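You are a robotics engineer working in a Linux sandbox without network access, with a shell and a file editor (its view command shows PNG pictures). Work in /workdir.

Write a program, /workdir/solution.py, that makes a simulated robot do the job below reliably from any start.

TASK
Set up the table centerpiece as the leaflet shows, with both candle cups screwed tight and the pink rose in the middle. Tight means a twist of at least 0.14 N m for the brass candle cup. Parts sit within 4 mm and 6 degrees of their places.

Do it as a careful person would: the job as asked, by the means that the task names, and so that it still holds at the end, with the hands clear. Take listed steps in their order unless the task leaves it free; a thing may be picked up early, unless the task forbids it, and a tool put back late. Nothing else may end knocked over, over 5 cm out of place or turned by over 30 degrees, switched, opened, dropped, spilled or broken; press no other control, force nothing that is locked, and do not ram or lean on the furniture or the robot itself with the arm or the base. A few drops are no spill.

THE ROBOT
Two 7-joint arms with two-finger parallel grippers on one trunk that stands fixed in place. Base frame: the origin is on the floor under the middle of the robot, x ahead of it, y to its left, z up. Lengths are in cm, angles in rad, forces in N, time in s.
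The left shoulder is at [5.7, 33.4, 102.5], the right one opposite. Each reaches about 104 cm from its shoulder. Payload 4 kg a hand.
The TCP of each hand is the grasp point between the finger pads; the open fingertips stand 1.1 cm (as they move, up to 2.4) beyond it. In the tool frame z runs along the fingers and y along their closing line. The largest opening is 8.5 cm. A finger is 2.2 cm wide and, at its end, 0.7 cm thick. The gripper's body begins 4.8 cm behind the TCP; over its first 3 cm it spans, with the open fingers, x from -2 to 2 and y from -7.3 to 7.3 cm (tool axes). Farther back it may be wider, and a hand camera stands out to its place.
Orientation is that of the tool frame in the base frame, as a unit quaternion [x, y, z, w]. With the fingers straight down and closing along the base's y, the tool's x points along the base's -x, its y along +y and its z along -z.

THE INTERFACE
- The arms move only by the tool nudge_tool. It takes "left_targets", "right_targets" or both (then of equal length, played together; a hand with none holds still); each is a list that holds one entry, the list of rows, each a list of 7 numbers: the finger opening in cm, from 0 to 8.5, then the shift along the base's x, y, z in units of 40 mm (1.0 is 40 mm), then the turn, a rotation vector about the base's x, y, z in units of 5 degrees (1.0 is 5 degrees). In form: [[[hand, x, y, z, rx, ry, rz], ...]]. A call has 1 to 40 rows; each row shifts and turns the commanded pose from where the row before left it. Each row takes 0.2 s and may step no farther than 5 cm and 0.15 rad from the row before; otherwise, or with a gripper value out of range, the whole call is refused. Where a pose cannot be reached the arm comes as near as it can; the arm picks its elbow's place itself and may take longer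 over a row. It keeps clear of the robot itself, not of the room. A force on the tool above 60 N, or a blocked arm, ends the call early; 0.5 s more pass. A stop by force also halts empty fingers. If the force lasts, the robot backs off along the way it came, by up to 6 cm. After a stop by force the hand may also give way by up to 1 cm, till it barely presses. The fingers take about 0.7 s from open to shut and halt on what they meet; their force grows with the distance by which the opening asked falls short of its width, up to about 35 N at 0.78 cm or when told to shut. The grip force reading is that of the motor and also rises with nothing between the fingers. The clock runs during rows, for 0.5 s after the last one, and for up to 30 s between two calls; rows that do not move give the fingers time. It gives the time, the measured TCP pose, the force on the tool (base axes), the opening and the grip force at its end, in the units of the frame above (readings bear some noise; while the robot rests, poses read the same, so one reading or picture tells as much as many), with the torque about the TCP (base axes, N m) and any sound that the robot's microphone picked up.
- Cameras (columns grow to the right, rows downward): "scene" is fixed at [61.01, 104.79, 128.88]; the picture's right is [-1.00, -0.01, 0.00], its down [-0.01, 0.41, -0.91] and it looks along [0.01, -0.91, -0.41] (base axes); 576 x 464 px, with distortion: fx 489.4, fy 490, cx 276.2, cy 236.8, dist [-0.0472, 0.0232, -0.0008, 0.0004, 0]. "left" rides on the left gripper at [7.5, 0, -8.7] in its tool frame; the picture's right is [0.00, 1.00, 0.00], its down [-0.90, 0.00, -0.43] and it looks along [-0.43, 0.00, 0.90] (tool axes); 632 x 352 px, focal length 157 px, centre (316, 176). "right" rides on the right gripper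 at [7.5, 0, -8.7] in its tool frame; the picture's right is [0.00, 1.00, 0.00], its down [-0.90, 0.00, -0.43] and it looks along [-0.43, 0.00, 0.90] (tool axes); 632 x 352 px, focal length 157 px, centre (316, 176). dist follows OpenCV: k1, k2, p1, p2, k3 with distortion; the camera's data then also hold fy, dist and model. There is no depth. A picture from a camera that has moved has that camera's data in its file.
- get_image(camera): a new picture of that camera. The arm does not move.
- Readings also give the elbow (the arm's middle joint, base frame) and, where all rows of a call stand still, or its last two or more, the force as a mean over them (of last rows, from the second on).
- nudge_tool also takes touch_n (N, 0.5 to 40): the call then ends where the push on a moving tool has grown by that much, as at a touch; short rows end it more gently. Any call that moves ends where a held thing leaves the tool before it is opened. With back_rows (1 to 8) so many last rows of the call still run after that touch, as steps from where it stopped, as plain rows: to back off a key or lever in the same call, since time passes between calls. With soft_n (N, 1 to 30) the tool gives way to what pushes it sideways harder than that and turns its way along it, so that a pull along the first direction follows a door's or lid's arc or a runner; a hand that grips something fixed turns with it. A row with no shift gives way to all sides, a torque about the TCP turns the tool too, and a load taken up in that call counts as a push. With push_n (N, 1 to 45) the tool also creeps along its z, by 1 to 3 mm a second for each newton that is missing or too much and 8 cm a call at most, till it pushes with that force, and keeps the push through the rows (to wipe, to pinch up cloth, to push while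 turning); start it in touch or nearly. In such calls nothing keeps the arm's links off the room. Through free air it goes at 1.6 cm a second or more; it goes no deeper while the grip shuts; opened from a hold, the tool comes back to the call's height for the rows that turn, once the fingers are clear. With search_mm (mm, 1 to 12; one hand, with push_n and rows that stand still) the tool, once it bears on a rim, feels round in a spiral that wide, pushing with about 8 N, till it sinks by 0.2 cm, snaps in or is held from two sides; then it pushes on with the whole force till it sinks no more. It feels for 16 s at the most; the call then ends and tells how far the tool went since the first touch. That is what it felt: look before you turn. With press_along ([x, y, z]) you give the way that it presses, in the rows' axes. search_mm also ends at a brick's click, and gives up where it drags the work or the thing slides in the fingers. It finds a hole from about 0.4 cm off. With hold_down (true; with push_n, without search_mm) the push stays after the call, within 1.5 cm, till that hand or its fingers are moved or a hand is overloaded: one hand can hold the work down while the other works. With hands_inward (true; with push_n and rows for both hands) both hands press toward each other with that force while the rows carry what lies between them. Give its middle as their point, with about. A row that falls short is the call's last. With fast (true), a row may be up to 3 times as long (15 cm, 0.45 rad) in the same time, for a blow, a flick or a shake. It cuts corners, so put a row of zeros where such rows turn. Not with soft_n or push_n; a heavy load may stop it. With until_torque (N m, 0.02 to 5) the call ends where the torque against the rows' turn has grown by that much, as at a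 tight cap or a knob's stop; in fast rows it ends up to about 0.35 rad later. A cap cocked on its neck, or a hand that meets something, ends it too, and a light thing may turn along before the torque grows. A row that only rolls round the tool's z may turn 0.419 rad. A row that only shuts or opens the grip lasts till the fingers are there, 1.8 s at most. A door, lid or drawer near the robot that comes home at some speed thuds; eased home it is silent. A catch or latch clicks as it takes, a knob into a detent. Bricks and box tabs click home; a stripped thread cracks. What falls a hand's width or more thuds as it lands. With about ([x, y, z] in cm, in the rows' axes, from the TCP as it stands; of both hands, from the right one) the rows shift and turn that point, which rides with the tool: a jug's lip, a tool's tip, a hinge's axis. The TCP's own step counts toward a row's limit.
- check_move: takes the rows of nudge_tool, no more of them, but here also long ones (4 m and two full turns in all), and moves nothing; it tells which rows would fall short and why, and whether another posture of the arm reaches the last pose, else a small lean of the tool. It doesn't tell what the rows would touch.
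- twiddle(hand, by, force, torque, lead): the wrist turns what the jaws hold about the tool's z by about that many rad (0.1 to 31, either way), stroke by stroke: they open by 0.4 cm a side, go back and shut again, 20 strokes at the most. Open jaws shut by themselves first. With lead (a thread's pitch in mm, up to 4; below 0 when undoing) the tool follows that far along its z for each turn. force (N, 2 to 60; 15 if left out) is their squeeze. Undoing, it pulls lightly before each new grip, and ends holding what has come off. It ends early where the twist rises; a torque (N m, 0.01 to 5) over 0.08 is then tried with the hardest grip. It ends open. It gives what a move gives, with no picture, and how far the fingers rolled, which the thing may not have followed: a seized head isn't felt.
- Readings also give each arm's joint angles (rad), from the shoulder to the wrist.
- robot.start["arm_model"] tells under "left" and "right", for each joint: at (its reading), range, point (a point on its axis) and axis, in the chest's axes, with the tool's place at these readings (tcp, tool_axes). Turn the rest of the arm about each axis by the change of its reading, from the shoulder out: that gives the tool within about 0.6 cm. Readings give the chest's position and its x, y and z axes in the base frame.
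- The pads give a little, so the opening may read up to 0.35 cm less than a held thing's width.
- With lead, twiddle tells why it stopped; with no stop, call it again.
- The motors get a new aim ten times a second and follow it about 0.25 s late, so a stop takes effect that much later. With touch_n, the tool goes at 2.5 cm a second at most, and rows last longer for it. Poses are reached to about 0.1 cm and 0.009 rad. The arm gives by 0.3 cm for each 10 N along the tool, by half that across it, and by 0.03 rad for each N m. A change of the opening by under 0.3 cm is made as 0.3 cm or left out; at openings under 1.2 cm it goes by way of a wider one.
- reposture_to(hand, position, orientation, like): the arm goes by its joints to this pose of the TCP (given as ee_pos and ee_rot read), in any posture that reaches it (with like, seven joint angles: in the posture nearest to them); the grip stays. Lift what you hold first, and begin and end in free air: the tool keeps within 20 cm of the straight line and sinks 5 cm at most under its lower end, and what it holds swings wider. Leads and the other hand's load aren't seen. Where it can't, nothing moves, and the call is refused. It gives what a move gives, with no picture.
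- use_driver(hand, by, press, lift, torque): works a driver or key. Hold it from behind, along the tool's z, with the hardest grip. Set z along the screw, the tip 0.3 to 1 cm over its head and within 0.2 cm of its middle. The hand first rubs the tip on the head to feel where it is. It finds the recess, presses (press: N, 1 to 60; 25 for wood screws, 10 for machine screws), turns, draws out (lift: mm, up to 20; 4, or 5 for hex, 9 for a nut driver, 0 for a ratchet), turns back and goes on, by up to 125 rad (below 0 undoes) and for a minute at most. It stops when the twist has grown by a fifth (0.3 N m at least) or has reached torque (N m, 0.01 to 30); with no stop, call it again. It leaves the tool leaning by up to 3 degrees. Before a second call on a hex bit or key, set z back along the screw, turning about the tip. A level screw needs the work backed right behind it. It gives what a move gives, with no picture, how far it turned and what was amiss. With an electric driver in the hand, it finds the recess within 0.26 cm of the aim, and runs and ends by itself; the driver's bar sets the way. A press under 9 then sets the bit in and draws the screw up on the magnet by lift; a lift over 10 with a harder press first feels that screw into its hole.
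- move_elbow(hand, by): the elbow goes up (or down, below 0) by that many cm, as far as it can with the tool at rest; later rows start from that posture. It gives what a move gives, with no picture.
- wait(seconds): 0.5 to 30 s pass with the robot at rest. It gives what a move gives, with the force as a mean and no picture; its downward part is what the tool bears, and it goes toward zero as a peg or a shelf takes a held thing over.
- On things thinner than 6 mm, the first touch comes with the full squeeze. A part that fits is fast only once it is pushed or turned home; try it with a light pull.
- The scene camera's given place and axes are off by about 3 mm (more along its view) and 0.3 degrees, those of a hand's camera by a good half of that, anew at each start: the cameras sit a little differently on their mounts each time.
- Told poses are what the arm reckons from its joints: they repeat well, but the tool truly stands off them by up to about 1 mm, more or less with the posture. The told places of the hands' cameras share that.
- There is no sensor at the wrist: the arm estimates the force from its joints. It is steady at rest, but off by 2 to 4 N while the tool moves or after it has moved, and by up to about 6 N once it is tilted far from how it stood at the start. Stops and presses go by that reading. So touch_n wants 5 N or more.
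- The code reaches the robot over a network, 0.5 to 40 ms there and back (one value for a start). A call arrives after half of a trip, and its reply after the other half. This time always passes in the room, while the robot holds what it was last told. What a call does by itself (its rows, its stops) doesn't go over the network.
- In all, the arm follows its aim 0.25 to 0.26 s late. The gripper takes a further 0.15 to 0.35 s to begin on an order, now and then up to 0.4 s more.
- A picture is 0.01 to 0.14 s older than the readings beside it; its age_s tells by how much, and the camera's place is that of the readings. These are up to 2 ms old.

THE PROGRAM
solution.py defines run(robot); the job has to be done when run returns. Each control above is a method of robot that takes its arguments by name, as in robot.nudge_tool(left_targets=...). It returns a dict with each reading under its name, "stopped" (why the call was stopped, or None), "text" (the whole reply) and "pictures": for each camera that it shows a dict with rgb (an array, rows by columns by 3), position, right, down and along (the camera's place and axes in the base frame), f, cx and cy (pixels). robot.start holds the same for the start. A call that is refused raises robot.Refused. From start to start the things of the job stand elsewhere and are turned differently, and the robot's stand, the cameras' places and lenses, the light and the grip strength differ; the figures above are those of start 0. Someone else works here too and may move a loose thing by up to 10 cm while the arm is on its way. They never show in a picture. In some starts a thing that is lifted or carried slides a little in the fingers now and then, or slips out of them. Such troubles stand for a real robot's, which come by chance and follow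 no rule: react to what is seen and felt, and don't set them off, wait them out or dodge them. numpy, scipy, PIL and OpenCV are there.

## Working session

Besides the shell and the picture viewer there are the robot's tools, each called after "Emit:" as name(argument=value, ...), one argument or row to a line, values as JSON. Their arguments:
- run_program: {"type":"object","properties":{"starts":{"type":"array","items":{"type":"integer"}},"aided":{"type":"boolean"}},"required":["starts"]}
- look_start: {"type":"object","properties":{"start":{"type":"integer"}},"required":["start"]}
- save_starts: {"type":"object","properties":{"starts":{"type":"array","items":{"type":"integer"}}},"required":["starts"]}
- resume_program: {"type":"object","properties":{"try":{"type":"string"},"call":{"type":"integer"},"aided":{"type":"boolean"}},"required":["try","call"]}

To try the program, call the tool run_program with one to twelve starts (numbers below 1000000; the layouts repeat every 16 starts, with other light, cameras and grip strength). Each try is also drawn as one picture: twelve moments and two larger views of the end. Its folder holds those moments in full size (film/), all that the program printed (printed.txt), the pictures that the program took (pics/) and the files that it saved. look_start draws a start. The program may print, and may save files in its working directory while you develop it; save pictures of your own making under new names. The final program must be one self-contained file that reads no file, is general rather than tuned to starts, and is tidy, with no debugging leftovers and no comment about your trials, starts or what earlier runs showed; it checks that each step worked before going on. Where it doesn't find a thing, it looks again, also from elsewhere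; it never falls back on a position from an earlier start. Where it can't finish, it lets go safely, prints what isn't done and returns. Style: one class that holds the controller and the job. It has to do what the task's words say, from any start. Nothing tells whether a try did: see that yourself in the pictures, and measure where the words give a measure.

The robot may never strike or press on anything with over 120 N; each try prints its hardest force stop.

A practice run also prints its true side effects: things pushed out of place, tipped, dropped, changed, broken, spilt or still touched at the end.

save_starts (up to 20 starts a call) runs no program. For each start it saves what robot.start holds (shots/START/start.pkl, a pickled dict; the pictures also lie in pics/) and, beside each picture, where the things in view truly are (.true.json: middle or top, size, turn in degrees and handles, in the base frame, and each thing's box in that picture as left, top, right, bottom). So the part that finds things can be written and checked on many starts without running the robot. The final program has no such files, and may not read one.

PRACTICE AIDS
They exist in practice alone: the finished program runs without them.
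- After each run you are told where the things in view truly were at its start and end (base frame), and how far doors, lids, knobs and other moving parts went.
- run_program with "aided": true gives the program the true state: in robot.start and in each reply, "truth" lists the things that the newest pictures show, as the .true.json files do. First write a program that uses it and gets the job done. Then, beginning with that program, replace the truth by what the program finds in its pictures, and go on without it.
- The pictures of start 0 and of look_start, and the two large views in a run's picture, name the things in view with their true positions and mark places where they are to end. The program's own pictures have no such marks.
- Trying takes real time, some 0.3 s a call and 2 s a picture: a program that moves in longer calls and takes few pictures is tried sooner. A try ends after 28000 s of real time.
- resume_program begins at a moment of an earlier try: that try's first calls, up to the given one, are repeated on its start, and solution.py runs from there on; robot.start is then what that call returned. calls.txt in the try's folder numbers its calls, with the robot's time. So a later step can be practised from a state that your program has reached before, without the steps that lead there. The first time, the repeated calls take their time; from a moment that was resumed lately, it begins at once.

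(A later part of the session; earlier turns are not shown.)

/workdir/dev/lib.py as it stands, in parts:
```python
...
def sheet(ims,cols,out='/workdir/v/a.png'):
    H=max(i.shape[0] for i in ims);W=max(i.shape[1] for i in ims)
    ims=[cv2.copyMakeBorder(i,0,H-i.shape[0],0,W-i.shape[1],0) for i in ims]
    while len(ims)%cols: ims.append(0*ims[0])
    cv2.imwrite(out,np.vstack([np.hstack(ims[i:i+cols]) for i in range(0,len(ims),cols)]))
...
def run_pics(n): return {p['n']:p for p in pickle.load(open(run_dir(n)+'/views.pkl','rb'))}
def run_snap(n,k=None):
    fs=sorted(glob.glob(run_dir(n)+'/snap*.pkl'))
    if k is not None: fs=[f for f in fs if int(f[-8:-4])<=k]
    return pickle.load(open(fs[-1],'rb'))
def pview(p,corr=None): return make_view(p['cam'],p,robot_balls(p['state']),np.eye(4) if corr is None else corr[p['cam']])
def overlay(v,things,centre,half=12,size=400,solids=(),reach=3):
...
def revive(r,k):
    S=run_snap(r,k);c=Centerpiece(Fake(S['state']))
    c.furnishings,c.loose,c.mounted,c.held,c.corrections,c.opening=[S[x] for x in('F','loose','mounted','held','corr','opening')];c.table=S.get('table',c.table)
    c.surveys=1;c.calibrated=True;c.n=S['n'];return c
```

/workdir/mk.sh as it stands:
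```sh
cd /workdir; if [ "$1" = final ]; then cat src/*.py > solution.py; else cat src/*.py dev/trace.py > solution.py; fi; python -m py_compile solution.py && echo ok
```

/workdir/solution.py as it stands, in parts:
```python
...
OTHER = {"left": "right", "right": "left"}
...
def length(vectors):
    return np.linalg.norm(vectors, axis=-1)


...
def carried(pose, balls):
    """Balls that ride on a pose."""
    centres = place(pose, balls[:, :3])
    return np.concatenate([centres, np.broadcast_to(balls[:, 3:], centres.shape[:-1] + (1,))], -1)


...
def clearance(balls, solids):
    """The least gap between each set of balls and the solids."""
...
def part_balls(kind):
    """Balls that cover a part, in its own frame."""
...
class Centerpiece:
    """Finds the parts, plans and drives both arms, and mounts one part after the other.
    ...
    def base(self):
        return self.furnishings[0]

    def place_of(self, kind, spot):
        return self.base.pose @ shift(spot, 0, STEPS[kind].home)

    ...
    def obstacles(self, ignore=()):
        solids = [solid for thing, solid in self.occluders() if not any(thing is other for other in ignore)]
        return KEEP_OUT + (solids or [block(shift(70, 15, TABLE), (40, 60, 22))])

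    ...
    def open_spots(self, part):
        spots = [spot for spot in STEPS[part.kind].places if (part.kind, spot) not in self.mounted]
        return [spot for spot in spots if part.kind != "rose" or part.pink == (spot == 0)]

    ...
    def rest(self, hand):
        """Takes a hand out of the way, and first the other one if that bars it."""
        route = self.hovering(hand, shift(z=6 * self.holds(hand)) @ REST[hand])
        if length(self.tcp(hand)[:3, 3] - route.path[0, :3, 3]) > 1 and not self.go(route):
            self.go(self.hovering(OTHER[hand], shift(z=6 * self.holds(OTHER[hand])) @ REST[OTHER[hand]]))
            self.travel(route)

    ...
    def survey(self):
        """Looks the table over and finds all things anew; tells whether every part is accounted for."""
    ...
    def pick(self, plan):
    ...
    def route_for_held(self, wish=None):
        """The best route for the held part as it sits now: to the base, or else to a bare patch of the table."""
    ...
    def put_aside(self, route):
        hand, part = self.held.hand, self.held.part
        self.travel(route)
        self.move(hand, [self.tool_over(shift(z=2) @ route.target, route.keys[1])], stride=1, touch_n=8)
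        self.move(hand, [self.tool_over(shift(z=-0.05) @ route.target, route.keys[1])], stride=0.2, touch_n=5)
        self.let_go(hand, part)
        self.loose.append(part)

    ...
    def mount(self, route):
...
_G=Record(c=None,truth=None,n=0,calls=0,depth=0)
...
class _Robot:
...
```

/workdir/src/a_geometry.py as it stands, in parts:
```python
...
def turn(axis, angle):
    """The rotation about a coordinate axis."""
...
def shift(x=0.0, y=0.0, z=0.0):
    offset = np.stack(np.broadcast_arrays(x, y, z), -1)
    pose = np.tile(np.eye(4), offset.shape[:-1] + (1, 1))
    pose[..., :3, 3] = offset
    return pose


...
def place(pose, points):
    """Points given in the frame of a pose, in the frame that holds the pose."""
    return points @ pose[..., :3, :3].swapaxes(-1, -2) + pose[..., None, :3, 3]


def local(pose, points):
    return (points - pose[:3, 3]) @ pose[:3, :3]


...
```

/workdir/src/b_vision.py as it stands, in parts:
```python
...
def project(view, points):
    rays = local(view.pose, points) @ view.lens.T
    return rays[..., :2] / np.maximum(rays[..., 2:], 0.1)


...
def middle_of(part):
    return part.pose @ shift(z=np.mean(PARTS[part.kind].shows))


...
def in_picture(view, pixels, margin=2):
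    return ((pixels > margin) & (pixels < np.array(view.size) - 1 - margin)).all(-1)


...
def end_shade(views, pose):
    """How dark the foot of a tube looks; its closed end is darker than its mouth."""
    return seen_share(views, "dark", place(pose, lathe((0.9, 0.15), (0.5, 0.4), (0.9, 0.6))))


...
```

```bash
cd /workdir; cat dev/lib.py; cat dev/mkres.py; cat dev/trace.py; cat dev/lg.sh; cat dev/drop.py; cat dev/ed.py
```

```text
import pickle,time,glob,sys,os
import numpy as np
np.set_printoptions(precision=2,suppress=True,linewidth=170)
SRC=''.join(open(f).read() for f in sorted(glob.glob('/workdir/src/*.py')))
open('/tmp/sol_%d.py'%os.getpid(),'w').write(SRC)
exec(compile(SRC,'/tmp/sol_%d.py'%os.getpid(),'exec'))
def robot_balls(st): return np.concatenate([arm_balls(h,np.array(st[h+'_joint angles']),hand_balls(st[h+'_width'])) for h in HANDS])
def load(s):
    d=pickle.load(open(f'/workdir/data/s{s}.pkl','rb'))
    return [make_view(v['cam'],v,robot_balls(v['state']),np.eye(4)) for v in d['views']],d['truth']
def u8(c): return (np.clip(c*185,0,255)[...,::-1]).astype(np.uint8).copy()
def sheet(ims,cols,out='/workdir/v/a.png'):
    H=max(i.shape[0] for i in ims);W=max(i.shape[1] for i in ims)
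    ims=[cv2.copyMakeBorder(i,0,H-i.shape[0],0,W-i.shape[1],0) for i in ims]
    while len(ims)%cols: ims.append(0*ims[0])
    cv2.imwrite(out,np.vstack([np.hstack(ims[i:i+cols]) for i in range(0,len(ims),cols)]))
def run_dir(n): return glob.glob('/workdir/runs/%s*'%n)[0]
def run_pics(n): return {p['n']:p for p in pickle.load(open(run_dir(n)+'/views.pkl','rb'))}
def run_snap(n,k=None):
    fs=sorted(glob.glob(run_dir(n)+'/snap*.pkl'))
    if k is not None: fs=[f for f in fs if int(f[-8:-4])<=k]
    return pickle.load(open(fs[-1],'rb'))
def pview(p,corr=None): return make_view(p['cam'],p,robot_balls(p['state']),np.eye(4) if corr is None else corr[p['cam']])
def overlay(v,things,centre,half=12,size=400,solids=(),reach=3):
    c=project(v,np.array([centre]))[0];d=local(v.pose,np.array([centre]))[0,2];r=half*v.lens[0,0]/d;k=size/(2*r)
    M=np.array([[k,0,size/2-k*c[0]],[0,k,size/2-k*c[1]]]);im=cv2.warpAffine(u8(v.colour),M,(size,size),flags=cv2.INTER_CUBIC)
    P=lambda q:tuple(np.round((M@np.r_[q,1])*8).astype(int))
    for t in things:
        for col,pts,n in contour(v,t):
            for q in project(v,pts): cv2.circle(im,P(q),4,(255,128,0),-1,cv2.LINE_AA,3)
        e=edges(v,t,list(solids),reach)
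        for row,q in zip(e,project(v,e[:,:3])):
            cv2.circle(im,P(q),8,(0,255,0),-1,cv2.LINE_AA,3)
            if row[6]>.2: cv2.circle(im,P(q+row[3:5]*row[5]),8,(0,0,255),-1,cv2.LINE_AA,3)
    return im
class Fake:
    Refused=KeyError
    def __init__(s,st): s.start=st
def revive(r,k):
    S=run_snap(r,k);c=Centerpiece(Fake(S['state']))
    c.furnishings,c.loose,c.mounted,c.held,c.corrections,c.opening=[S[x] for x in('F','loose','mounted','held','corr','opening')];c.table=S.get('table',c.table)
    c.surveys=1;c.calibrated=True;c.n=S['n'];return c
# mkres.py run call script [trace]: solution.py = src + the state of that run at that call + script
import sys,glob,base64,pickle
r,k,script=sys.argv[1],int(sys.argv[2]),sys.argv[3]
f=[f for f in sorted(glob.glob('/workdir/runs/%s/snap*.pkl'%r)) if int(f[-8:-4])<=k][-1];print(f)
src=''.join(open(f).read() for f in sorted(glob.glob('/workdir/src/*.py')))
if len(sys.argv)>4: src+=open('/workdir/dev/trace.py').read()
src+='''
import pickle,base64
def revived(robot):
    S=pickle.loads(base64.b64decode(%r));c=Centerpiece(robot)
    c.furnishings,c.loose,c.mounted,c.held,c.corrections,c.opening=[S[x] for x in('F','loose','mounted','held','corr','opening')]
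    c.table=S.get('table');c.surveys=1;c.calibrated=True;return c
'''%base64.b64encode(pickle.dumps({a:b for a,b in pickle.load(open(f,'rb')).items() if a!='bare'}))
open('/workdir/solution.py','w').write(src+open(script).read())


# ================= development tracer (not part of the final program)
import pickle as _pk, time as _tm, traceback as _tb, functools as _ft
np.set_printoptions(precision=2, suppress=True, linewidth=200)
_NAMES={'cup':'cup','tube':'tube','candle':'taper','rose':'silk','base':'base','rack':'holder','leaflet':'leaf'}
_MID={'cup':1.85,'tube':4.4,'candle':7.5,'rose':8.8,'base':2.25,'rack':1.8,'leaflet':13.25}
_log=open('log.txt','w',buffering=1)
_G=Record(c=None,truth=None,n=0,calls=0,depth=0)
def L(*a):
    print('%6.1f #%d'%(_G.c.state['time'] if _G.c else 0,_G.calls),' '*_G.depth,*a,file=_log)
def _err(t):
    T=[u for u in (_G.truth or []) if _NAMES[t.kind] in u['name']]
    c=place(t.pose,np.array([[0,0,_MID[t.kind]]]))[0]
    tilt=np.degrees(np.arccos(np.clip(t.pose[2,2],-1,1)))
    s='%s@%s t%.1f'%(t.kind,c,tilt)
    if T:
        u=min(T,key=lambda u:length(c-u['centre']))
        a=tilt-u.get('tilt',0) if t.kind in PARTS else (np.degrees(np.arctan2(t.pose[1,0],t.pose[0,0]))-u['yaw']+45)%90-45
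        s+=' ERR%s %.1f'%(c-u['centre'],a)
    return s+' sup%.2f'%getattr(t,'support',-1)
class _Robot:
    def __init__(s,r): s.r=r; s.start=r.start; s.Refused=r.Refused
    def __getattr__(s,name):
        def f(**k):
            try: out=getattr(s.r,name)(**k)
            except s.Refused as e: L('REFUSED',name,str(e)[:80]); raise
            _G.calls+=1
            if out.get('time',0)>2600: raise TimeoutError('dev time limit')
            if out.get('truth') and name=='get_image':
                new={u['name']+str(np.round(u['centre'],-1)):u for u in out['truth']}
                _G.truth=(_G.truth if _G.stamp==_G.c.state['time'] and _G.truth else [])+list(out['truth']); _G.stamp=_G.c.state['time']
            if name=='get_image':
                _G.n+=1
                pic=out['pictures'][k['camera']]
                _G.pics.append(dict(pic,cam=k['camera'],state={a:b for a,b in _G.c.state.items() if a not in('pictures','text','truth')},truth=out.get('truth'),n=_G.n))
                L('pic',_G.n,k['camera'])
            else:
                h=k.get('hand') or ('left' if 'left_targets' in k else 'right' if 'right_targets' in k else None)
                if h:
                    ex={a:b for a,b in k.items() if a in('touch_n','until_torque','push_n','search_mm','soft_n')}
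                    rows=len(k[h+'_targets'][0]) if h+'_targets' in k else name
                    print('%6.1f #%d'%(out['time'],_G.calls),' '*_G.depth,'.',h[0],rows,ex or '',np.array(out[h+'_ee_pos']),'w%.2f'%out[h+'_width'],'F',np.array(out[h+'_ft_force']).round(1),'T',np.array(out[h+'_ft_torque']),(out['stopped'] or '')[:60],out.get('sound') or '',file=_log)
            return out
        return f
_G.stamp=None;_G.pics=[]
def _wrap(name,after=None,before=None):
    f=getattr(Centerpiece,name)
    @_ft.wraps(f)
    def g(self,*a,**k):
        L('>',name,before(self,*a,**k) if before else ''); _G.depth+=1; t=_tm.process_time()
        try: r=f(self,*a,**k)
        except Exception as e:
            _G.depth-=1; L('!',name,repr(e),after(self,None,*a,**k) if after and name in('sight','gauge') and (name=='sight' or self.held) else ''); raise
        _G.depth-=1
        if after: L('<',name,after(self,r,*a,**k),'cpu%.1f'%(_tm.process_time()-t))
        return r
    setattr(Centerpiece,name,g)
def _way(w): return 'h%.1f t%.0f'%(place(w,np.array([[0,0,1.4]]))[0,2],np.degrees(np.arccos(np.clip(-w[2,2],-1,1))))
def _snap(self):
    _pk.dump(dict(F=self.furnishings,loose=self.loose,mounted=self.mounted,held=self.held,corr=self.corrections,table=self.table,n=_G.n,opening=self.opening,
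        state={a:b for a,b in self.state.items() if a not in('pictures','text','truth')}),open('snap%04d.pkl'%_G.calls,'wb'))
    return ''
_wrap('survey',lambda s,r,*a,**k:str(r)+_snap(s)+''.join('\n        '+_err(t)+(' P' if getattr(t,'pink',0) else '')+' sc%.2f'%getattr(t,'score',0) for t in s.standing()))
_wrap('choose',lambda s,r,k:r and '%s %s -> %s %s c%.1f arc%.0f'%(r.pick.hand,_err(r.part),r.set.spot,_way(r.way.tool),r.cost,np.degrees(r.way.arc)),lambda s,k:k+_snap(s))
_wrap('sight',lambda s,r,p,*a,**k:_err(p),lambda s,*a,**k:_snap(s))
_rf=refine
def refine(things,*a,**k):
    r=_rf(things,*a,**k); thing=things[0]; _G.fit=Record(kind=thing.kind,pose=thing.pose,support=thing.support); _G.fit2=Record(kind=things[-1].kind,pose=things[-1].pose,support=things[-1].support); return r
_wrap('tube_offset',lambda s,r,*a,**k:str(r)+' '+_err(_G.fit)+' | '+_err(_G.fit2),lambda s,*a,**k:_snap(s))
_wrap('sits',lambda s,r,kd,sp,*a,**k:str(r)+' '+_err(_G.fit)+(' RESET' if (kd,sp) not in s.mounted else ''),lambda s,*a,**k:_snap(s))
_wrap('gauge',lambda s,r,*a,**k:str(r)+' '+_err(s.held.part)+' '+_way(np.linalg.inv(s.held.hold))+' | '+_err(s.base),lambda s,*a,**k:_snap(s))
_wrap('watch',lambda s,r,*a,**k:r)
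_wrap('route_for_held',lambda s,r,*a,**k:'%s c%.1f arc%.0f'%(r.spot,r.cost,np.degrees(r.arc)))
_wrap('screw',lambda s,r,h,c,a:'turns %.2f'%c.turns)
for _n in('pick','mount','put_aside','let_go','tighten','give_up'): _wrap(_n)
MOST_IN_A_ROW=5
def run(robot):
    _G.c=c=Centerpiece(_Robot(robot))
    try: c.work()
    except Exception: print(_tb.format_exc()[-900:])
    finally:
        _pk.dump(_G.pics,open('views.pkl','wb'))
        print('t=%.0f calls=%d'%(c.state['time'],_G.calls))
# lg.sh run from to [all] : compact log between robot times
f=$(ls -d /workdir/runs/$1*|head -1)/log.txt
awk -v a=$2 -v b=$3 '{ if ($2 ~ /^#/) t=$1; if (t>=a && t<=b) print }' $f | grep -v ' pic ' | if [ "$4" = all ]; then grep -v ' > \(sight\|gauge\|twist\|sits\|watch\|route_for\)'; else grep -v ' \. [lr] \| > \|^        [a-z]*@'; fi | sed 's/  */ /g; s/\[ /[/g; s/ \]/]/g; s/ cpu[0-9.]*//' | cut -c1-230

# practice only: lets go of some parts during their first lift, to exercise the recovery
_mv=Centerpiece.move
_D=Record(rng=None,left=None)
def _move(self,hand,keys,stride=3.0,**k):
    if _D.rng is None:
        _D.rng=np.random.default_rng(int(abs(self.robot.start['left_ee_pos'][0]*1e4+self.robot.start['right_joint angles'][0]*1e6))+SEED);_D.left=dict(DROPS)
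    if self.holds(hand) and stride==1.5 and not k and _D.left.get(self.held.part.kind,0) and not getattr(self.held.part,'dropped',0) and _D.rng.random()<.75:
        _D.left[self.held.part.kind]-=1;h=_D.rng.uniform(0,5)
        _mv(self,hand,[shift(z=h)@self.tcp(hand)],stride=1.5)
        L('DROP',_err(self.held.part),'h%.1f'%(h+4))
        self.state=self.robot.nudge_tool(**{hand+'_targets':[[[4.5,0,0,.1,0,0,0]]*3]})
        self.grip(hand,0)
    return _mv(self,hand,keys,stride,**k)
Centerpiece.move=_move
class Ed:
    def __init__(e,p): e.p='/workdir/'+p; e.s=open(e.p).read()
    def rep(e,a,b):
        assert e.s.count(a)==1,(e.s.count(a),a); e.s=e.s.replace(a,b)
    def cut(e,a,b,new):
        assert e.s.count(a)==1,(e.s.count(a),a); i=e.s.index(a); j=e.s.index(b,i); e.s=e.s[:i]+new+e.s[j:]
    def __enter__(e): return e
    def __exit__(e,t,*a):
        if t is None: open(e.p,'w').write(e.s)
```

```bash
cd /workdir/dev; cat > t30.py <<'E'
from lib import *
P=run_pics('049_start111');c=revive('049_start111',468)
t=[p for p in c.loose if p.kind=='tube' and p.pose[2,2]<.9][0]
print(t.pose)
ims=[]
for n in range(112,136):
    v=pview(P[n],c.corrections)
    m=middle_of(t)[:3,3]
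    if n>=130: continue
    if not in_picture(v,project(v,m[None]),-10)[0] or local(v.pose,m[None])[0,2]<2: continue
    im=overlay(v,[],m,7,400)
    cc=project(v,m[None])[0];d=local(v.pose,m[None])[0,2];r=7*v.lens[0,0]/d;k=400/(2*r)
    f=project(v,place(t.pose,np.array([[0,0,-1.2]])))[0];cv2.circle(im,tuple(((f-cc)*k+200).astype(int)),3,(0,0,255),-1)
    rev=t.pose@shift(z=8.8)@turn(Y,np.pi)
    cv2.putText(im,'%d %s d%.0f %.2f %.2f'%(n,v.camera,d,end_shade([v],t.pose),end_shade([v],rev)),(5,20),0,.6,(0,0,255),1);ims.append(im)
sheet(ims,4)
E
python t30.py; sh lg.sh 049_start111 0 3000 | grep -n 'tube\|survey' | head -60
```

```text
[[-0.   -0.94  0.34 62.44]
 [-0.01  0.34  0.94 10.04]
 [-1.    0.   -0.01 75.08]
 [ 0.    0.    0.    1.  ]]
1: 62.8 #48 < survey True
27: 451.6 #286 < survey True
34: 603.2 #342 < choose left tube@[79.88 10.25 78.41] t0.1 ERR[0.08 -0.05 0.01] 0.1 sup0.71 -> 7.0 h6.7 t30 c0.1 arc0
35: 625.0 #352 < sight tube@[79.84 10.28 78.41] t0.1 ERR[0.04 -0.02 0.01] 0.1 sup0.83
36: 626.5 #355 < sight tube@[79.82 10.23 78.42] t0.1 ERR[0.02 -0.07 0.02] 0.1 sup0.79
39: 646.2 #370 < gauge False tube@[72.98 13.38 88.43] t0.3 ERR[0.18 -0.12 0.13] -0.7 sup0.63 h6.7 t30 | base@[68.12 8.36 76.25] t0.0 ERR[0.12 -0.14 0.05] -0.4 sup0.66
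40: 649.8 #375 < gauge False tube@[73.12 13.36 83.3] t0.3 ERR[0.22 -0.04 0.2] -1.7 sup0.60 h6.6 t30 | base@[68.12 8.36 76.25] t0.0 ERR[0.12 -0.14 0.05] -0.4 sup0.65
41: 660.5 #383 < sits True tube@[72.99 13.37 79.55] t1.2 ERR[0.09 -0.03 -0.05] 1.2 sup0.52
42: 660.5 #383 < choose left tube@[84.3 42.95 78.39] t0.1 ERR[0.2 -0.05 -0.01] 0.1 sup0.79 -> 0.0 h6.7 t30 c0.1 arc0
43: 672.0 #387 < sight tube@[84.44 42.85 78.39] t0.1 ERR[0.34 -0.15 -0.01] 0.1 sup0.60
44: 673.4 #390 < sight tube@[84.51 42.75 78.39] t0.1 ERR[0.41 -0.25 -0.01] 0.1 sup0.66
47: 688.6 #400 < gauge False tube@[68.05 8.47 88.27] t0.2 ERR[0.25 -0.13 -0.23] 0.2 sup0.67 h7.0 t30 | base@[68.16 8.38 76.25] t0.0 ERR[0.16 -0.12 0.05] -0.3 sup0.78
48: 692.1 #405 < gauge False tube@[68.19 8.45 83.54] t0.4 ERR[0.19 -0.15 -0.06] -0.6 sup0.75 h6.7 t30 | base@[68.16 8.38 76.25] t0.0 ERR[0.16 -0.12 0.05] -0.3 sup0.77
49: 702.9 #413 < sits True tube@[68.06 8.44 79.5] t1.7 ERR[0.16 -0.06 -0.1] 1.7 sup0.76
50: 702.9 #413 < choose left tube@[59.92 22.43 78.4] t0.0 ERR[0.12 -0.07 0.] 0.0 sup0.84 -> -7.0 h6.6 t15 c-0.2 arc0
51: 710.1 #417 < sight tube@[60.01 22.38 78.4] t0.0 ERR[0.21 -0.12 -0.] 0.0 sup0.83
52: 711.6 #420 < sight tube@[59.95 22.4 78.4] t0.0 ERR[0.15 -0.1 0.] 0.0 sup0.93
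53: 719.5 #425 ! pick RuntimeError('the tube slipped out of the fingers') 
54: 773.0 #468 < sits True tube@[68.1 8.36 79.44] t2.3 ERR[0.2 -0.14 -0.16] 2.3 sup0.67
55: 773.0 #468 < sits True tube@[73.05 13.38 79.46] t0.8 ERR[0.15 -0.02 -0.14] 0.8 sup0.67
58: 773.0 #468 < survey True
59: 773.0 #468 < choose left tube@[63.91 14.18 75.05] t90.4 ERR[0.11 -0.12 -0.05] 0.4 sup0.84 -> -7.0 h7.5 t45 c6.6 arc0
60: 799.5 #477 < sight tube@[63.94 14.3 75.06] t90.4 ERR[0.14 0. -0.04] 0.4 sup0.89
61: 801.0 #480 < sight tube@[63.97 14.38 75.06] t90.4 ERR[0.17 0.08 -0.04] 0.4 sup0.89
64: 819.0 #490 < gauge False tube@[63.18 3.28 88.46] t0.1 ERR[-0.02 -0.12 0.06] -177.9 sup0.83 h7.6 t45 | base@[68.12 8.36 76.25] t0.0 ERR[0.12 -0.14 0.05] -0.3 sup0.59
65: 822.5 #495 < gauge True tube@[63.41 3.23 83.37] t2.6 ERR[0.11 -0.27 0.17] -176.4 sup0.79 h7.5 t42 | base@[68.12 8.36 76.25] t0.0 ERR[0.12 -0.14 0.05] -0.3 sup0.60
66: 823.7 #499 < gauge False tube@[63.25 3.39 82.97] t0.2 ERR[0.15 -0.21 -0.13] -176.8 sup0.84 h7.8 t42 | base@[68.12 8.36 76.25] t0.0 ERR[0.12 -0.14 0.05] -0.3 sup0.60
67: 829.7 #506 < gauge False tube@[63.26 3.35 83.31] t0.1 ERR[0.16 -0.25 0.01] -176.9 sup0.87 h7.7 t42 | base@[68.12 8.36 76.26] t0.0 ERR[0.12 -0.14 0.06] -0.3 sup0.59
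68: 835.5 #513 < gauge False tube@[63.4 3.28 83.02] t0.3 ERR[0.1 -0.32 -0.08] -176.7 sup0.81 h7.8 t42 | base@[68.12 8.36 76.26] t0.0 ERR[0.12 -0.14 0.06] -0.3 sup0.59
69: 841.4 #520 < gauge False tube@[62.94 3.35 83.49] t0.2 ERR[0.14 -0.25 0.19] -176.8 sup0.83 h7.4 t42 | base@[68.12 8.36 76.25] t0.0 ERR[0.12 -0.14 0.05] -0.3 sup0.60
70: 847.1 #527 < gauge False tube@[63.24 3.48 83.08] t0.3 ERR[0.14 -0.22 0.18] -176.7 sup0.85 h7.5 t42 | base@[68.12 8.36 76.26] t0.0 ERR[0.12 -0.14 0.06] -0.3 sup0.59
71: 852.5 #534 < gauge False tube@[63.03 3.18 83.17] t0.4 ERR[0.23 -0.32 0.17] -176.6 sup0.81 h7.5 t42 | base@[68.12 8.36 76.26] t0.0 ERR[0.12 -0.14 0.06] -0.3 sup0.57
72: 857.9 #541 < gauge True tube@[63. 3.6 82.82] t2.4 ERR[0.1 -0.2 -0.08] -173.6 sup0.83 h7.7 t45 | base@[68.12 8.36 76.26] t0.0 ERR[0.12 -0.14 0.06] -0.3 sup0.57
73: 859.0 #545 < gauge False tube@[63.15 3.59 83.52] t0.2 ERR[0.15 -0.21 0.12] -177.8 sup0.83 h7.5 t45 | base@[68.12 8.36 76.26] t0.0 ERR[0.12 -0.14 0.06] -0.3 sup0.58
74: 864.4 #552 < gauge False tube@[63.33 3.19 83.31] t0.1 ERR[0.13 -0.21 0.31] -177.9 sup0.80 h7.4 t45 | base@[68.12 8.36 76.26] t0.0 ERR[0.12 -0.14 0.06] -0.3 sup0.59
75: 875.0 #560 < sits True tube@[63.26 3.35 79.51] t0.3 ERR[0.06 -0.05 -3.49] -177.7 sup0.87
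99:1029.7 #665 < tube_offset [-0.07 0.13 0.] rose@[73.08 13.4 86.23] t0.4 ERR[22.98 26.2 2.83] -0.6 sup0.59 | tube@[72.95 13.5 79.6] t0.0 ERR[0.05 0.1 0.] 0.0 sup0.74
119:1207.7 #814 < sits True tube@[63.36 3.42 79.53] t0.9 ERR[0.26 -0.08 -0.07] -179.1 sup0.84
120:1207.7 #814 < sits True tube@[68.16 8.39 79.42] t1.2 ERR[0.26 -0.11 -0.18] 1.2 sup0.63
121:1207.7 #814 < survey True
137:1353.3 #933 < sits True tube@[63.32 3.33 79.54] t0.8 ERR[0.22 -0.17 -0.06] -179.2 sup0.82
138:1353.3 #933 < sits True tube@[68.1 8.39 79.42] t1.1 ERR[0.2 -0.11 -0.18] 1.1 sup0.63
139:1353.3 #933 < survey True
144:1441.8 #985 < sits True tube@[63.33 3.37 79.58] t1.0 ERR[0.23 -0.13 -0.02] -179.0 sup0.82
145:1441.8 #985 < sits True tube@[68.07 8.4 79.43] t1.0 ERR[0.17 -0.1 -0.17] 1.0 sup0.69
146:1441.8 #985 < survey True
154:1514.0 #1021 < tube_offset [-0.07 0.05 0.] rose@[68.12 8.34 86.16] t0.3 ERR[0.12 0.04 0.06] -0.7 sup0.58 | tube@[68.07 8.42 79.6] t0.0 ERR[0.17 -0.08 -0.] 0.0 sup0.51
175:1685.8 #1165 < sits True tube@[63.34 3.33 79.55] t0.9 ERR[0.24 -0.17 -0.05] -179.1 sup0.78
176:1685.8 #1165 < survey True
193:1820.0 #1276 < sits True tube@[63.33 3.43 79.59] t1.4 ERR[0.23 -0.07 -0.01] -178.6 sup0.83
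194:1820.0 #1276 < survey True
200:1901.2 #1324 < sits True tube@[63.36 3.31 79.51] t1.3 ERR[0.26 -0.19 -0.09] -178.7 sup0.83
201:1901.2 #1324 < survey True
221:2057.7 #1451 < sits True tube@[63.34 3.33 79.54] t0.8 ERR[0.24 -0.07 -0.06] -179.2 sup0.89
222:2057.7 #1451 < survey True
```

View /workdir/v/a.png

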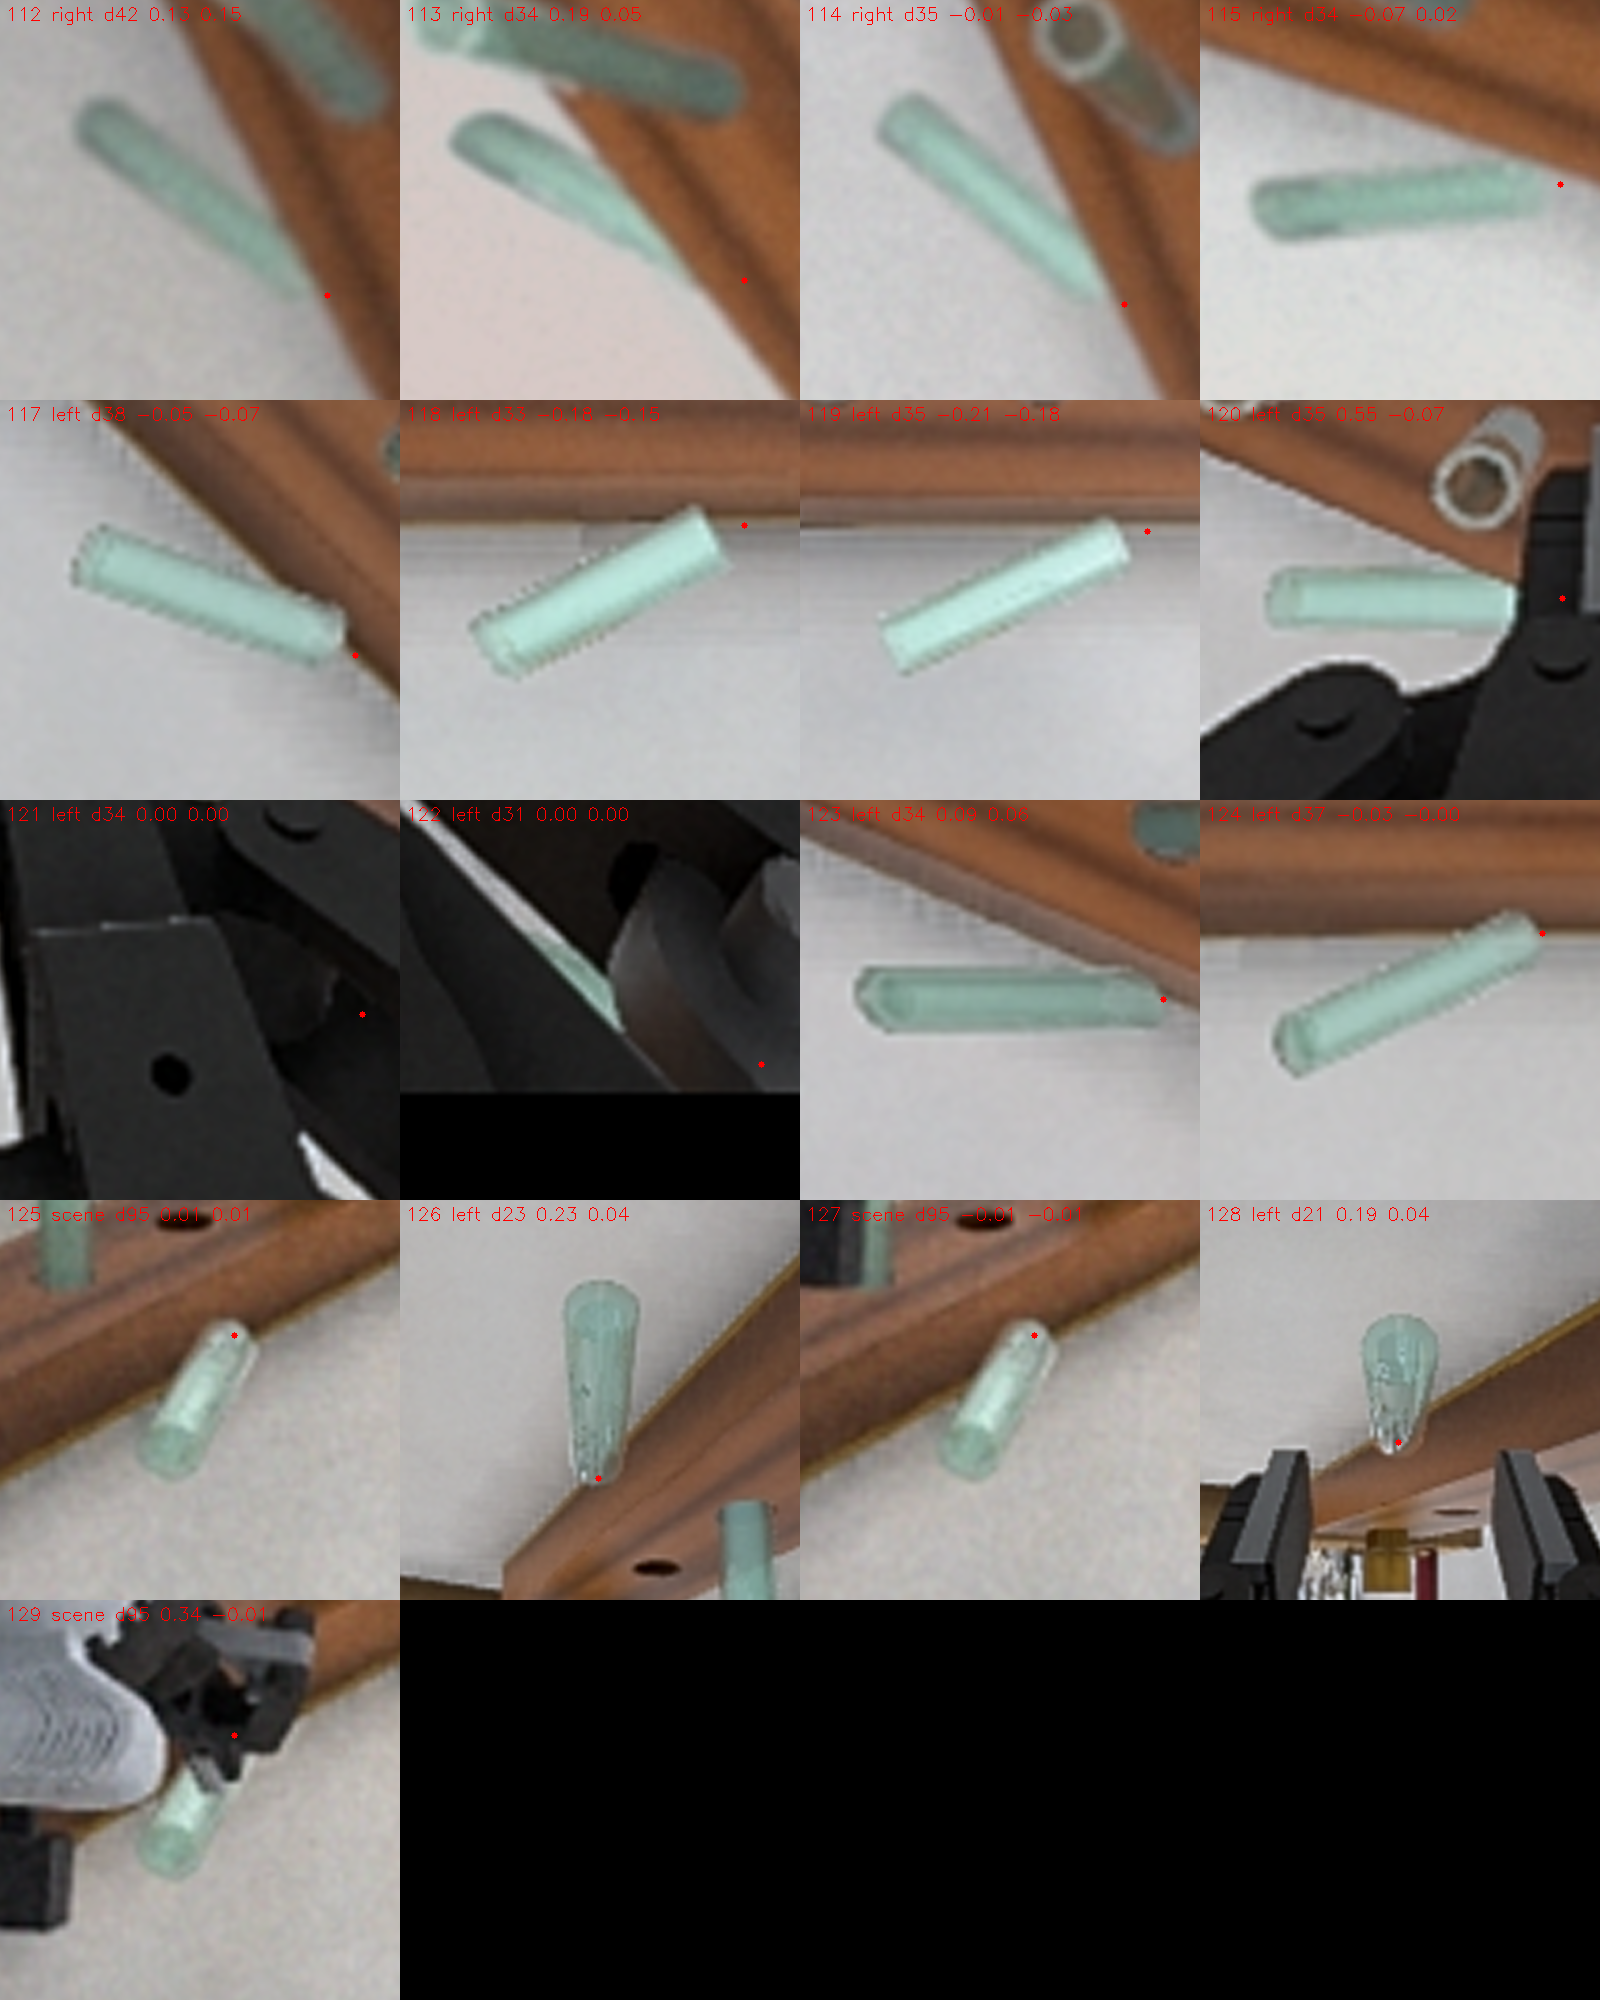

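```bash
cd /workdir/dev; cat > t31.py <<'E'
from lib import *
P=run_pics('049_start111')
for u in P[118]['truth']:
    if 'tube' in u['name']: print(u)
ims=[]
for call,ns in((487,(130,131,132)),(397,None),(557,None),(410,None)):
    S=run_snap('049_start111',call);c=revive('049_start111',call)
    t=c.held.part if c.held else list(c.mounted.values())[-1]
    for n in range(S['n']+1,S['n']+4):
        v=pview(P[n],c.corrections)
        m=place(t.pose,np.array([[0,0,5]]))[0]
        im=overlay(v,[],m,6,400)
        cv2.putText(im,'%d %s'%(n,v.camera),(5,20),0,.6,(0,0,255),1);ims.append(im)
sheet(ims,3)
E
python t31.py; ls ../runs/049_start111/snap* | xargs -n1 basename | tr '\n' ' ' | cut -c1-900
```

```text
{'name': 'glass tube vase', 'centre': [67.9, 8.5, 79.6], 'size': [2.2, 2.2, 8.8], 'yaw': 83.0, 'tilt': 0, 'foot_top_z': [75.2, 84.0]}
{'name': 'glass tube vase', 'centre': [72.9, 13.4, 79.6], 'size': [2.2, 2.2, 8.8], 'yaw': -15.0, 'tilt': 0, 'foot_top_z': [75.2, 84.0]}
{'name': 'glass tube vase', 'centre': [63.8, 14.3, 75.1], 'size': [2.2, 2.2, 8.8], 'yaw': 160.0, 'tilt': 90, 'foot_top_z': [73.6, 76.6]}
snap0048.pkl snap0050.pkl snap0053.pkl snap0067.pkl snap0072.pkl snap0138.pkl snap0141.pkl snap0144.pkl snap0158.pkl snap0163.pkl snap0172.pkl snap0181.pkl snap0190.pkl snap0199.pkl snap0208.pkl snap0217.pkl snap0226.pkl snap0286.pkl snap0296.pkl snap0301.pkl snap0342.pkl snap0350.pkl snap0353.pkl snap0367.pkl snap0372.pkl snap0383.pkl snap0385.pkl snap0388.pkl snap0397.pkl snap0402.pkl snap0413.pkl snap0415.pkl snap0418.pkl snap0468.pkl snap0475.pkl snap0478.pkl snap0487.pkl snap0492.pkl snap0496.pkl snap0503.pkl snap0510.pkl snap0517.pkl snap0524.pkl snap0531.pkl snap0538.pkl snap0542.pkl snap0549.pkl snap0560.pkl snap0563.pkl snap0566.pkl snap0575.pkl snap0580.pkl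 snap0591.pkl snap0594.pkl snap0597.pkl snap0611.pkl snap0616.pkl snap0627.pkl snap0630.pkl snap0633.pkl snap0652.pkl snap0657.pkl snap0662.pkl snap0673.pkl snap0690.pkl snap0693.pkl snap0702.pkl snap0707.pkl snap0714.pkl sna
```

View /workdir/v/a.png

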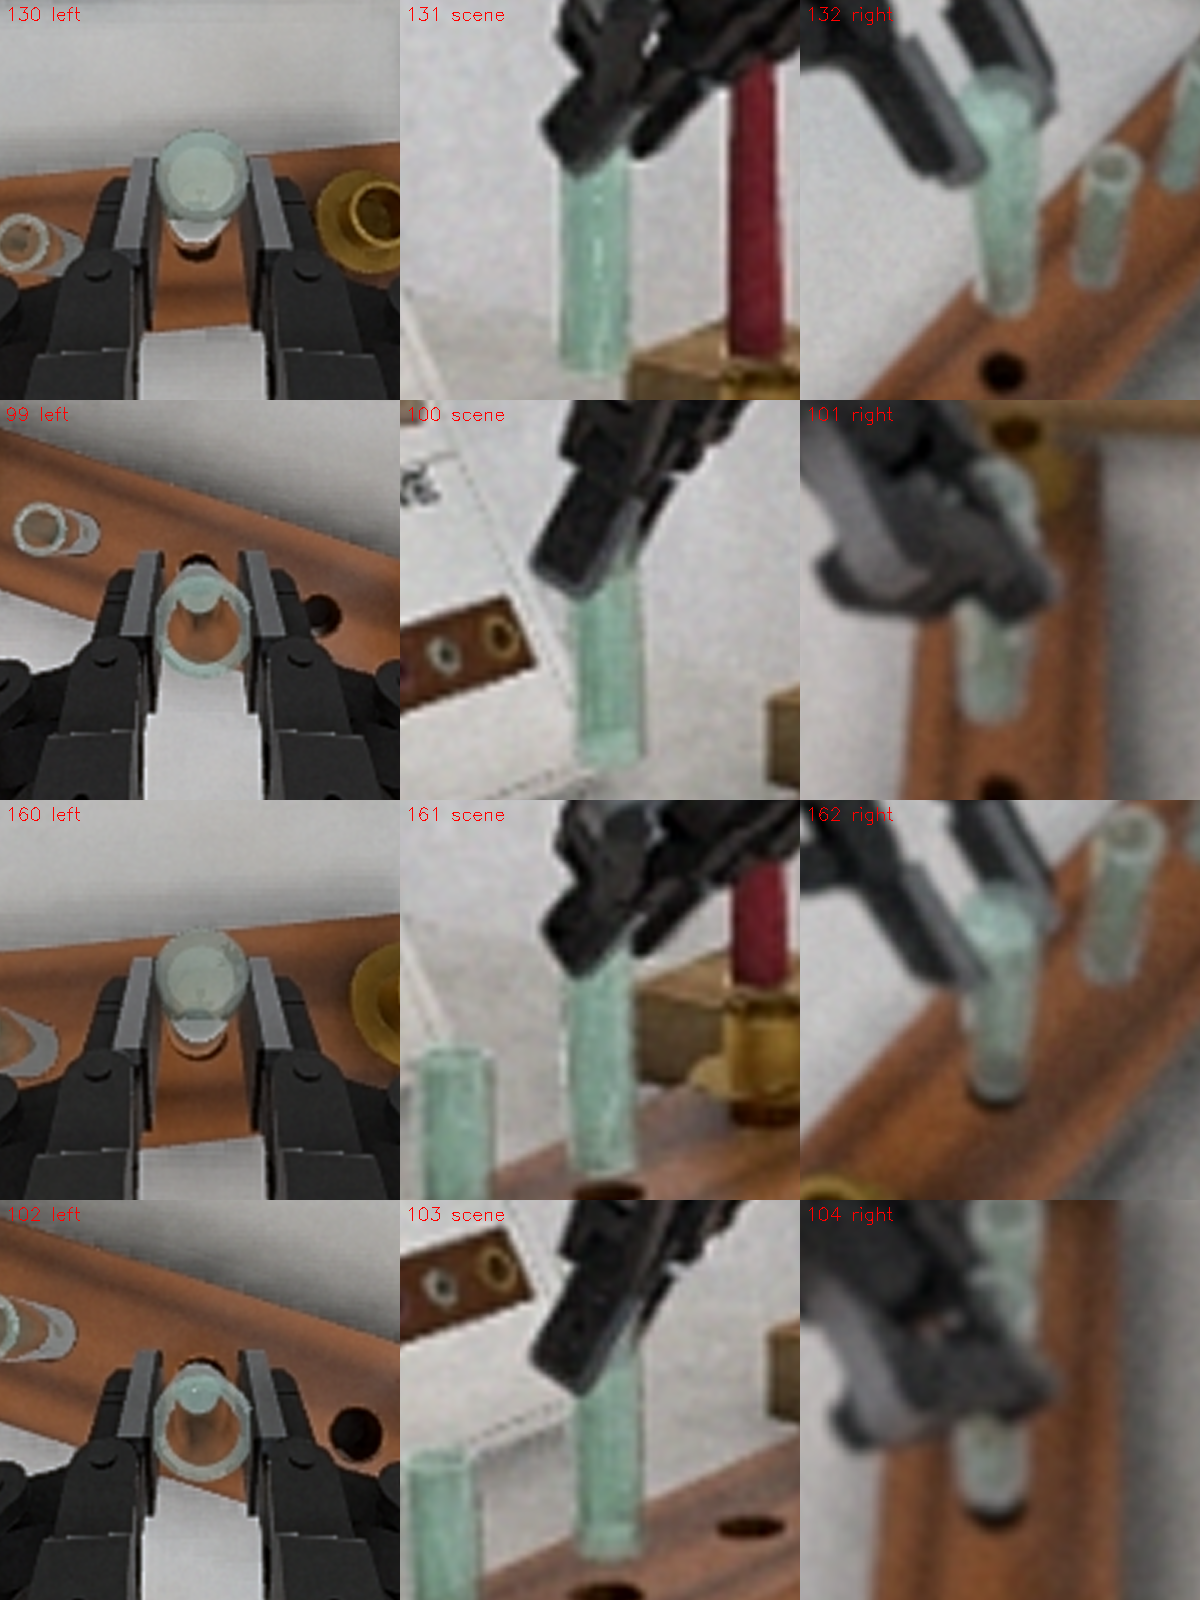

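```bash
cd /workdir; cat > dev/lay.py <<'E'

def run(robot):
    _G.c=c=Centerpiece(_Robot(robot)); rng=np.random.default_rng(int(abs(robot.start['left_ee_pos'][0]*1e4)))
    out=dict(laid=[],mounted=[])
    try:
        c.survey()
        for t in [p for p in c.loose if p.kind=='tube']:
            for attempt in range(12):
                spots=c.base.pose@shift(rng.uniform(-24,40,300),rng.uniform(-20,20,300),0)@turn(Z,rng.uniform(0,7,300))@shift(-4.4,0,1.05)@turn(Y,np.pi/2)
                balls=carried(spots,part_balls('tube'));room=clearance(balls,c.obstacles([t]))
                over=(np.abs(local(c.table.pose,balls[...,:3]))-c.table.half)[...,:2].max((-1,-2))
                ok=(room>.5)&(over<-4)&(room<(2 if rng.random()<.7 else 10))
                plans=c.plans([t],[(p,None) for p in spots[ok][:6]])
                if plans: break
            else: continue
            try:
                c.pick(plans[0]);c.rest(OTHER[c.held.hand]);c.put_aside(c.route_for_held(plans[0].set));out['laid'].append(t.pose)
            except RuntimeError as e:
                print(e)
                if c.held: break
        n=_G.n;c.survey();out['A']=(n,_G.calls)
        for t in [p for p in c.loose if p.kind=='tube' and p.pose[2,2]<.5]:
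            if not out['laid']: break
            true=min(out['laid'],key=lambda p:length((p@shift(z=4.4)-t.pose@shift(z=4.4))[:3,3]))
            right=true[:3,2]@t.pose[:3,2]>0;flip=rng.random()<.6
            print('cue right' if right else 'CUE WRONG','flip',flip)
            if right==flip: t.pose=t.pose@shift(z=8.8)@turn(Y,np.pi)
            plans=c.plans([t],[(c.place_of('tube',s),s) for s in c.open_spots(t)])
            if not plans: continue
            try:
                c.pick(plans[0]);c.rest(OTHER[c.held.hand]);r=c.route_for_held(plans[0].set)
                if r.spot is None: c.put_aside(r)
                else: c.mount(r);out['mounted'].append((r.spot,flip,_G.n))
            except RuntimeError as e:
                print(e)
                if c.held: break
        n=_G.n;c.survey();out['B']=(n,_G.calls)
    except Exception: print(_tb.format_exc()[-600:])
    finally:
        _pk.dump(_G.pics,open('views.pkl','wb'));_pk.dump(out,open('out.pkl','wb'))
E
sh mk.sh; cat dev/lay.py >> solution.py; python -m py_compile solution.py
```

```text
ok
```

Emit:
run_program(
  starts=[100,101],
  aided=true,
)

```text
start 100: the program ran to its end; ended at 452 s after 295 calls; force stops 0; side effects: none; picture: runs/050_start100/film.png
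truly, at the start (base frame, cm): centerpiece base middle [64.3, 26.2, 76.2], turned -135.0 degrees; glass tube vase middle [80.8, 21.1, 78.4], turned -82.0 degrees; white silk rose middle [32.7, 24.6, 75.2], turned 127.0 degrees; glass tube vase middle [53.7, 38.5, 78.4], turned -115.0 degrees; pink silk rose middle [59.9, 6.9, 75.2], turned -99.0 degrees; glass tube vase middle [69.2, 49.9, 78.4], turned -129.0 degrees; white silk rose middle [42.8, 7.0, 83.4], turned -60.0 degrees; red taper candle middle [90.8, 40.2, 82.7], turned -134.0 degrees; red taper candle middle [52.0, -3.7, 82.7], turned -140.0 degrees; brass candle cup middle [96.3, 53.0, 75.8], turned 80.0 degrees; brass candle cup middle [47.6, 26.9, 75.8], turned -161.0 degrees; rose holder middle [45.2, 4.3, 75.8], turned -140.0 degrees
truly, at the end (base frame, cm): centerpiece base middle [64.3, 26.2, 76.2], turned -135.0 degrees; glass tube vase middle [65.6, 12.2, 75.1], turned -3.0 degrees; white silk rose middle [32.7, 24.6, 75.2], turned 127.0 degrees; glass tube vase middle [64.4, 26.2, 79.6], turned -105.0 degrees; pink silk rose middle [59.9, 6.9, 75.2], turned -99.0 degrees; glass tube vase middle [69.3, 31.1, 79.6], turned 50.0 degrees; white silk rose middle [42.8, 7.0, 83.4], turned -60.0 degrees; red taper candle middle [90.8, 40.2, 82.7], turned -134.0 degrees; red taper candle middle [52.0, -3.7, 82.7], turned -140.0 degrees; brass candle cup middle [96.3, 53.0, 75.8], turned 80.0 degrees; brass candle cup middle [47.6, 26.9, 75.8], turned -161.0 degrees
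CUE WRONG flip True
the tube slipped out of the fingers
cue right flip True
cue right flip False

start 101: the program ran to its end; ended at 473 s after 295 calls; force stops 0; side effects: none; picture: runs/050_start101/film.png
truly, at the start (base frame, cm): centerpiece base middle [62.0, 24.6, 76.2], turned -135.0 degrees; glass tube vase middle [92.2, 41.7, 78.4], turned -106.0 degrees; white silk rose middle [34.2, 19.0, 75.2], turned -77.0 degrees; glass tube vase middle [52.4, 35.6, 78.4], turned 150.0 degrees; pink silk rose middle [54.8, 0.1, 75.2], turned 168.0 degrees; glass tube vase middle [78.6, 23.0, 78.4], turned 62.0 degrees; white silk rose middle [37.4, 5.6, 83.4], turned -45.0 degrees; red taper candle middle [90.0, 32.3, 82.7], turned -136.0 degrees; red taper candle middle [49.0, -2.5, 82.7], turned -125.0 degrees; brass candle cup middle [69.7, 13.5, 75.8], turned -66.0 degrees; brass candle cup middle [45.3, 28.3, 75.8], turned -114.0 degrees; rose holder middle [40.4, 3.6, 75.8], turned -125.0 degrees
truly, at the end (base frame, cm): centerpiece base middle [62.0, 24.6, 76.2], turned -135.0 degrees; glass tube vase middle [61.9, 24.5, 79.6], turned -116.0 degrees; white silk rose middle [34.2, 19.0, 75.2], turned -77.0 degrees; glass tube vase middle [69.9, 53.2, 75.1], turned 81.0 degrees; pink silk rose middle [54.8, 0.1, 75.2], turned 168.0 degrees; glass tube vase middle [66.8, 29.5, 79.6], turned -9.0 degrees; white silk rose middle [37.4, 5.6, 83.4], turned -45.0 degrees; red taper candle middle [90.0, 32.3, 82.7], turned -136.0 degrees; red taper candle middle [49.0, -2.5, 82.7], turned -125.0 degrees; brass candle cup middle [69.7, 13.5, 75.8], turned -66.0 degrees; brass candle cup middle [45.3, 28.3, 75.8], turned -114.0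 degrees
cue right flip False
CUE WRONG flip False
cue right flip True
```

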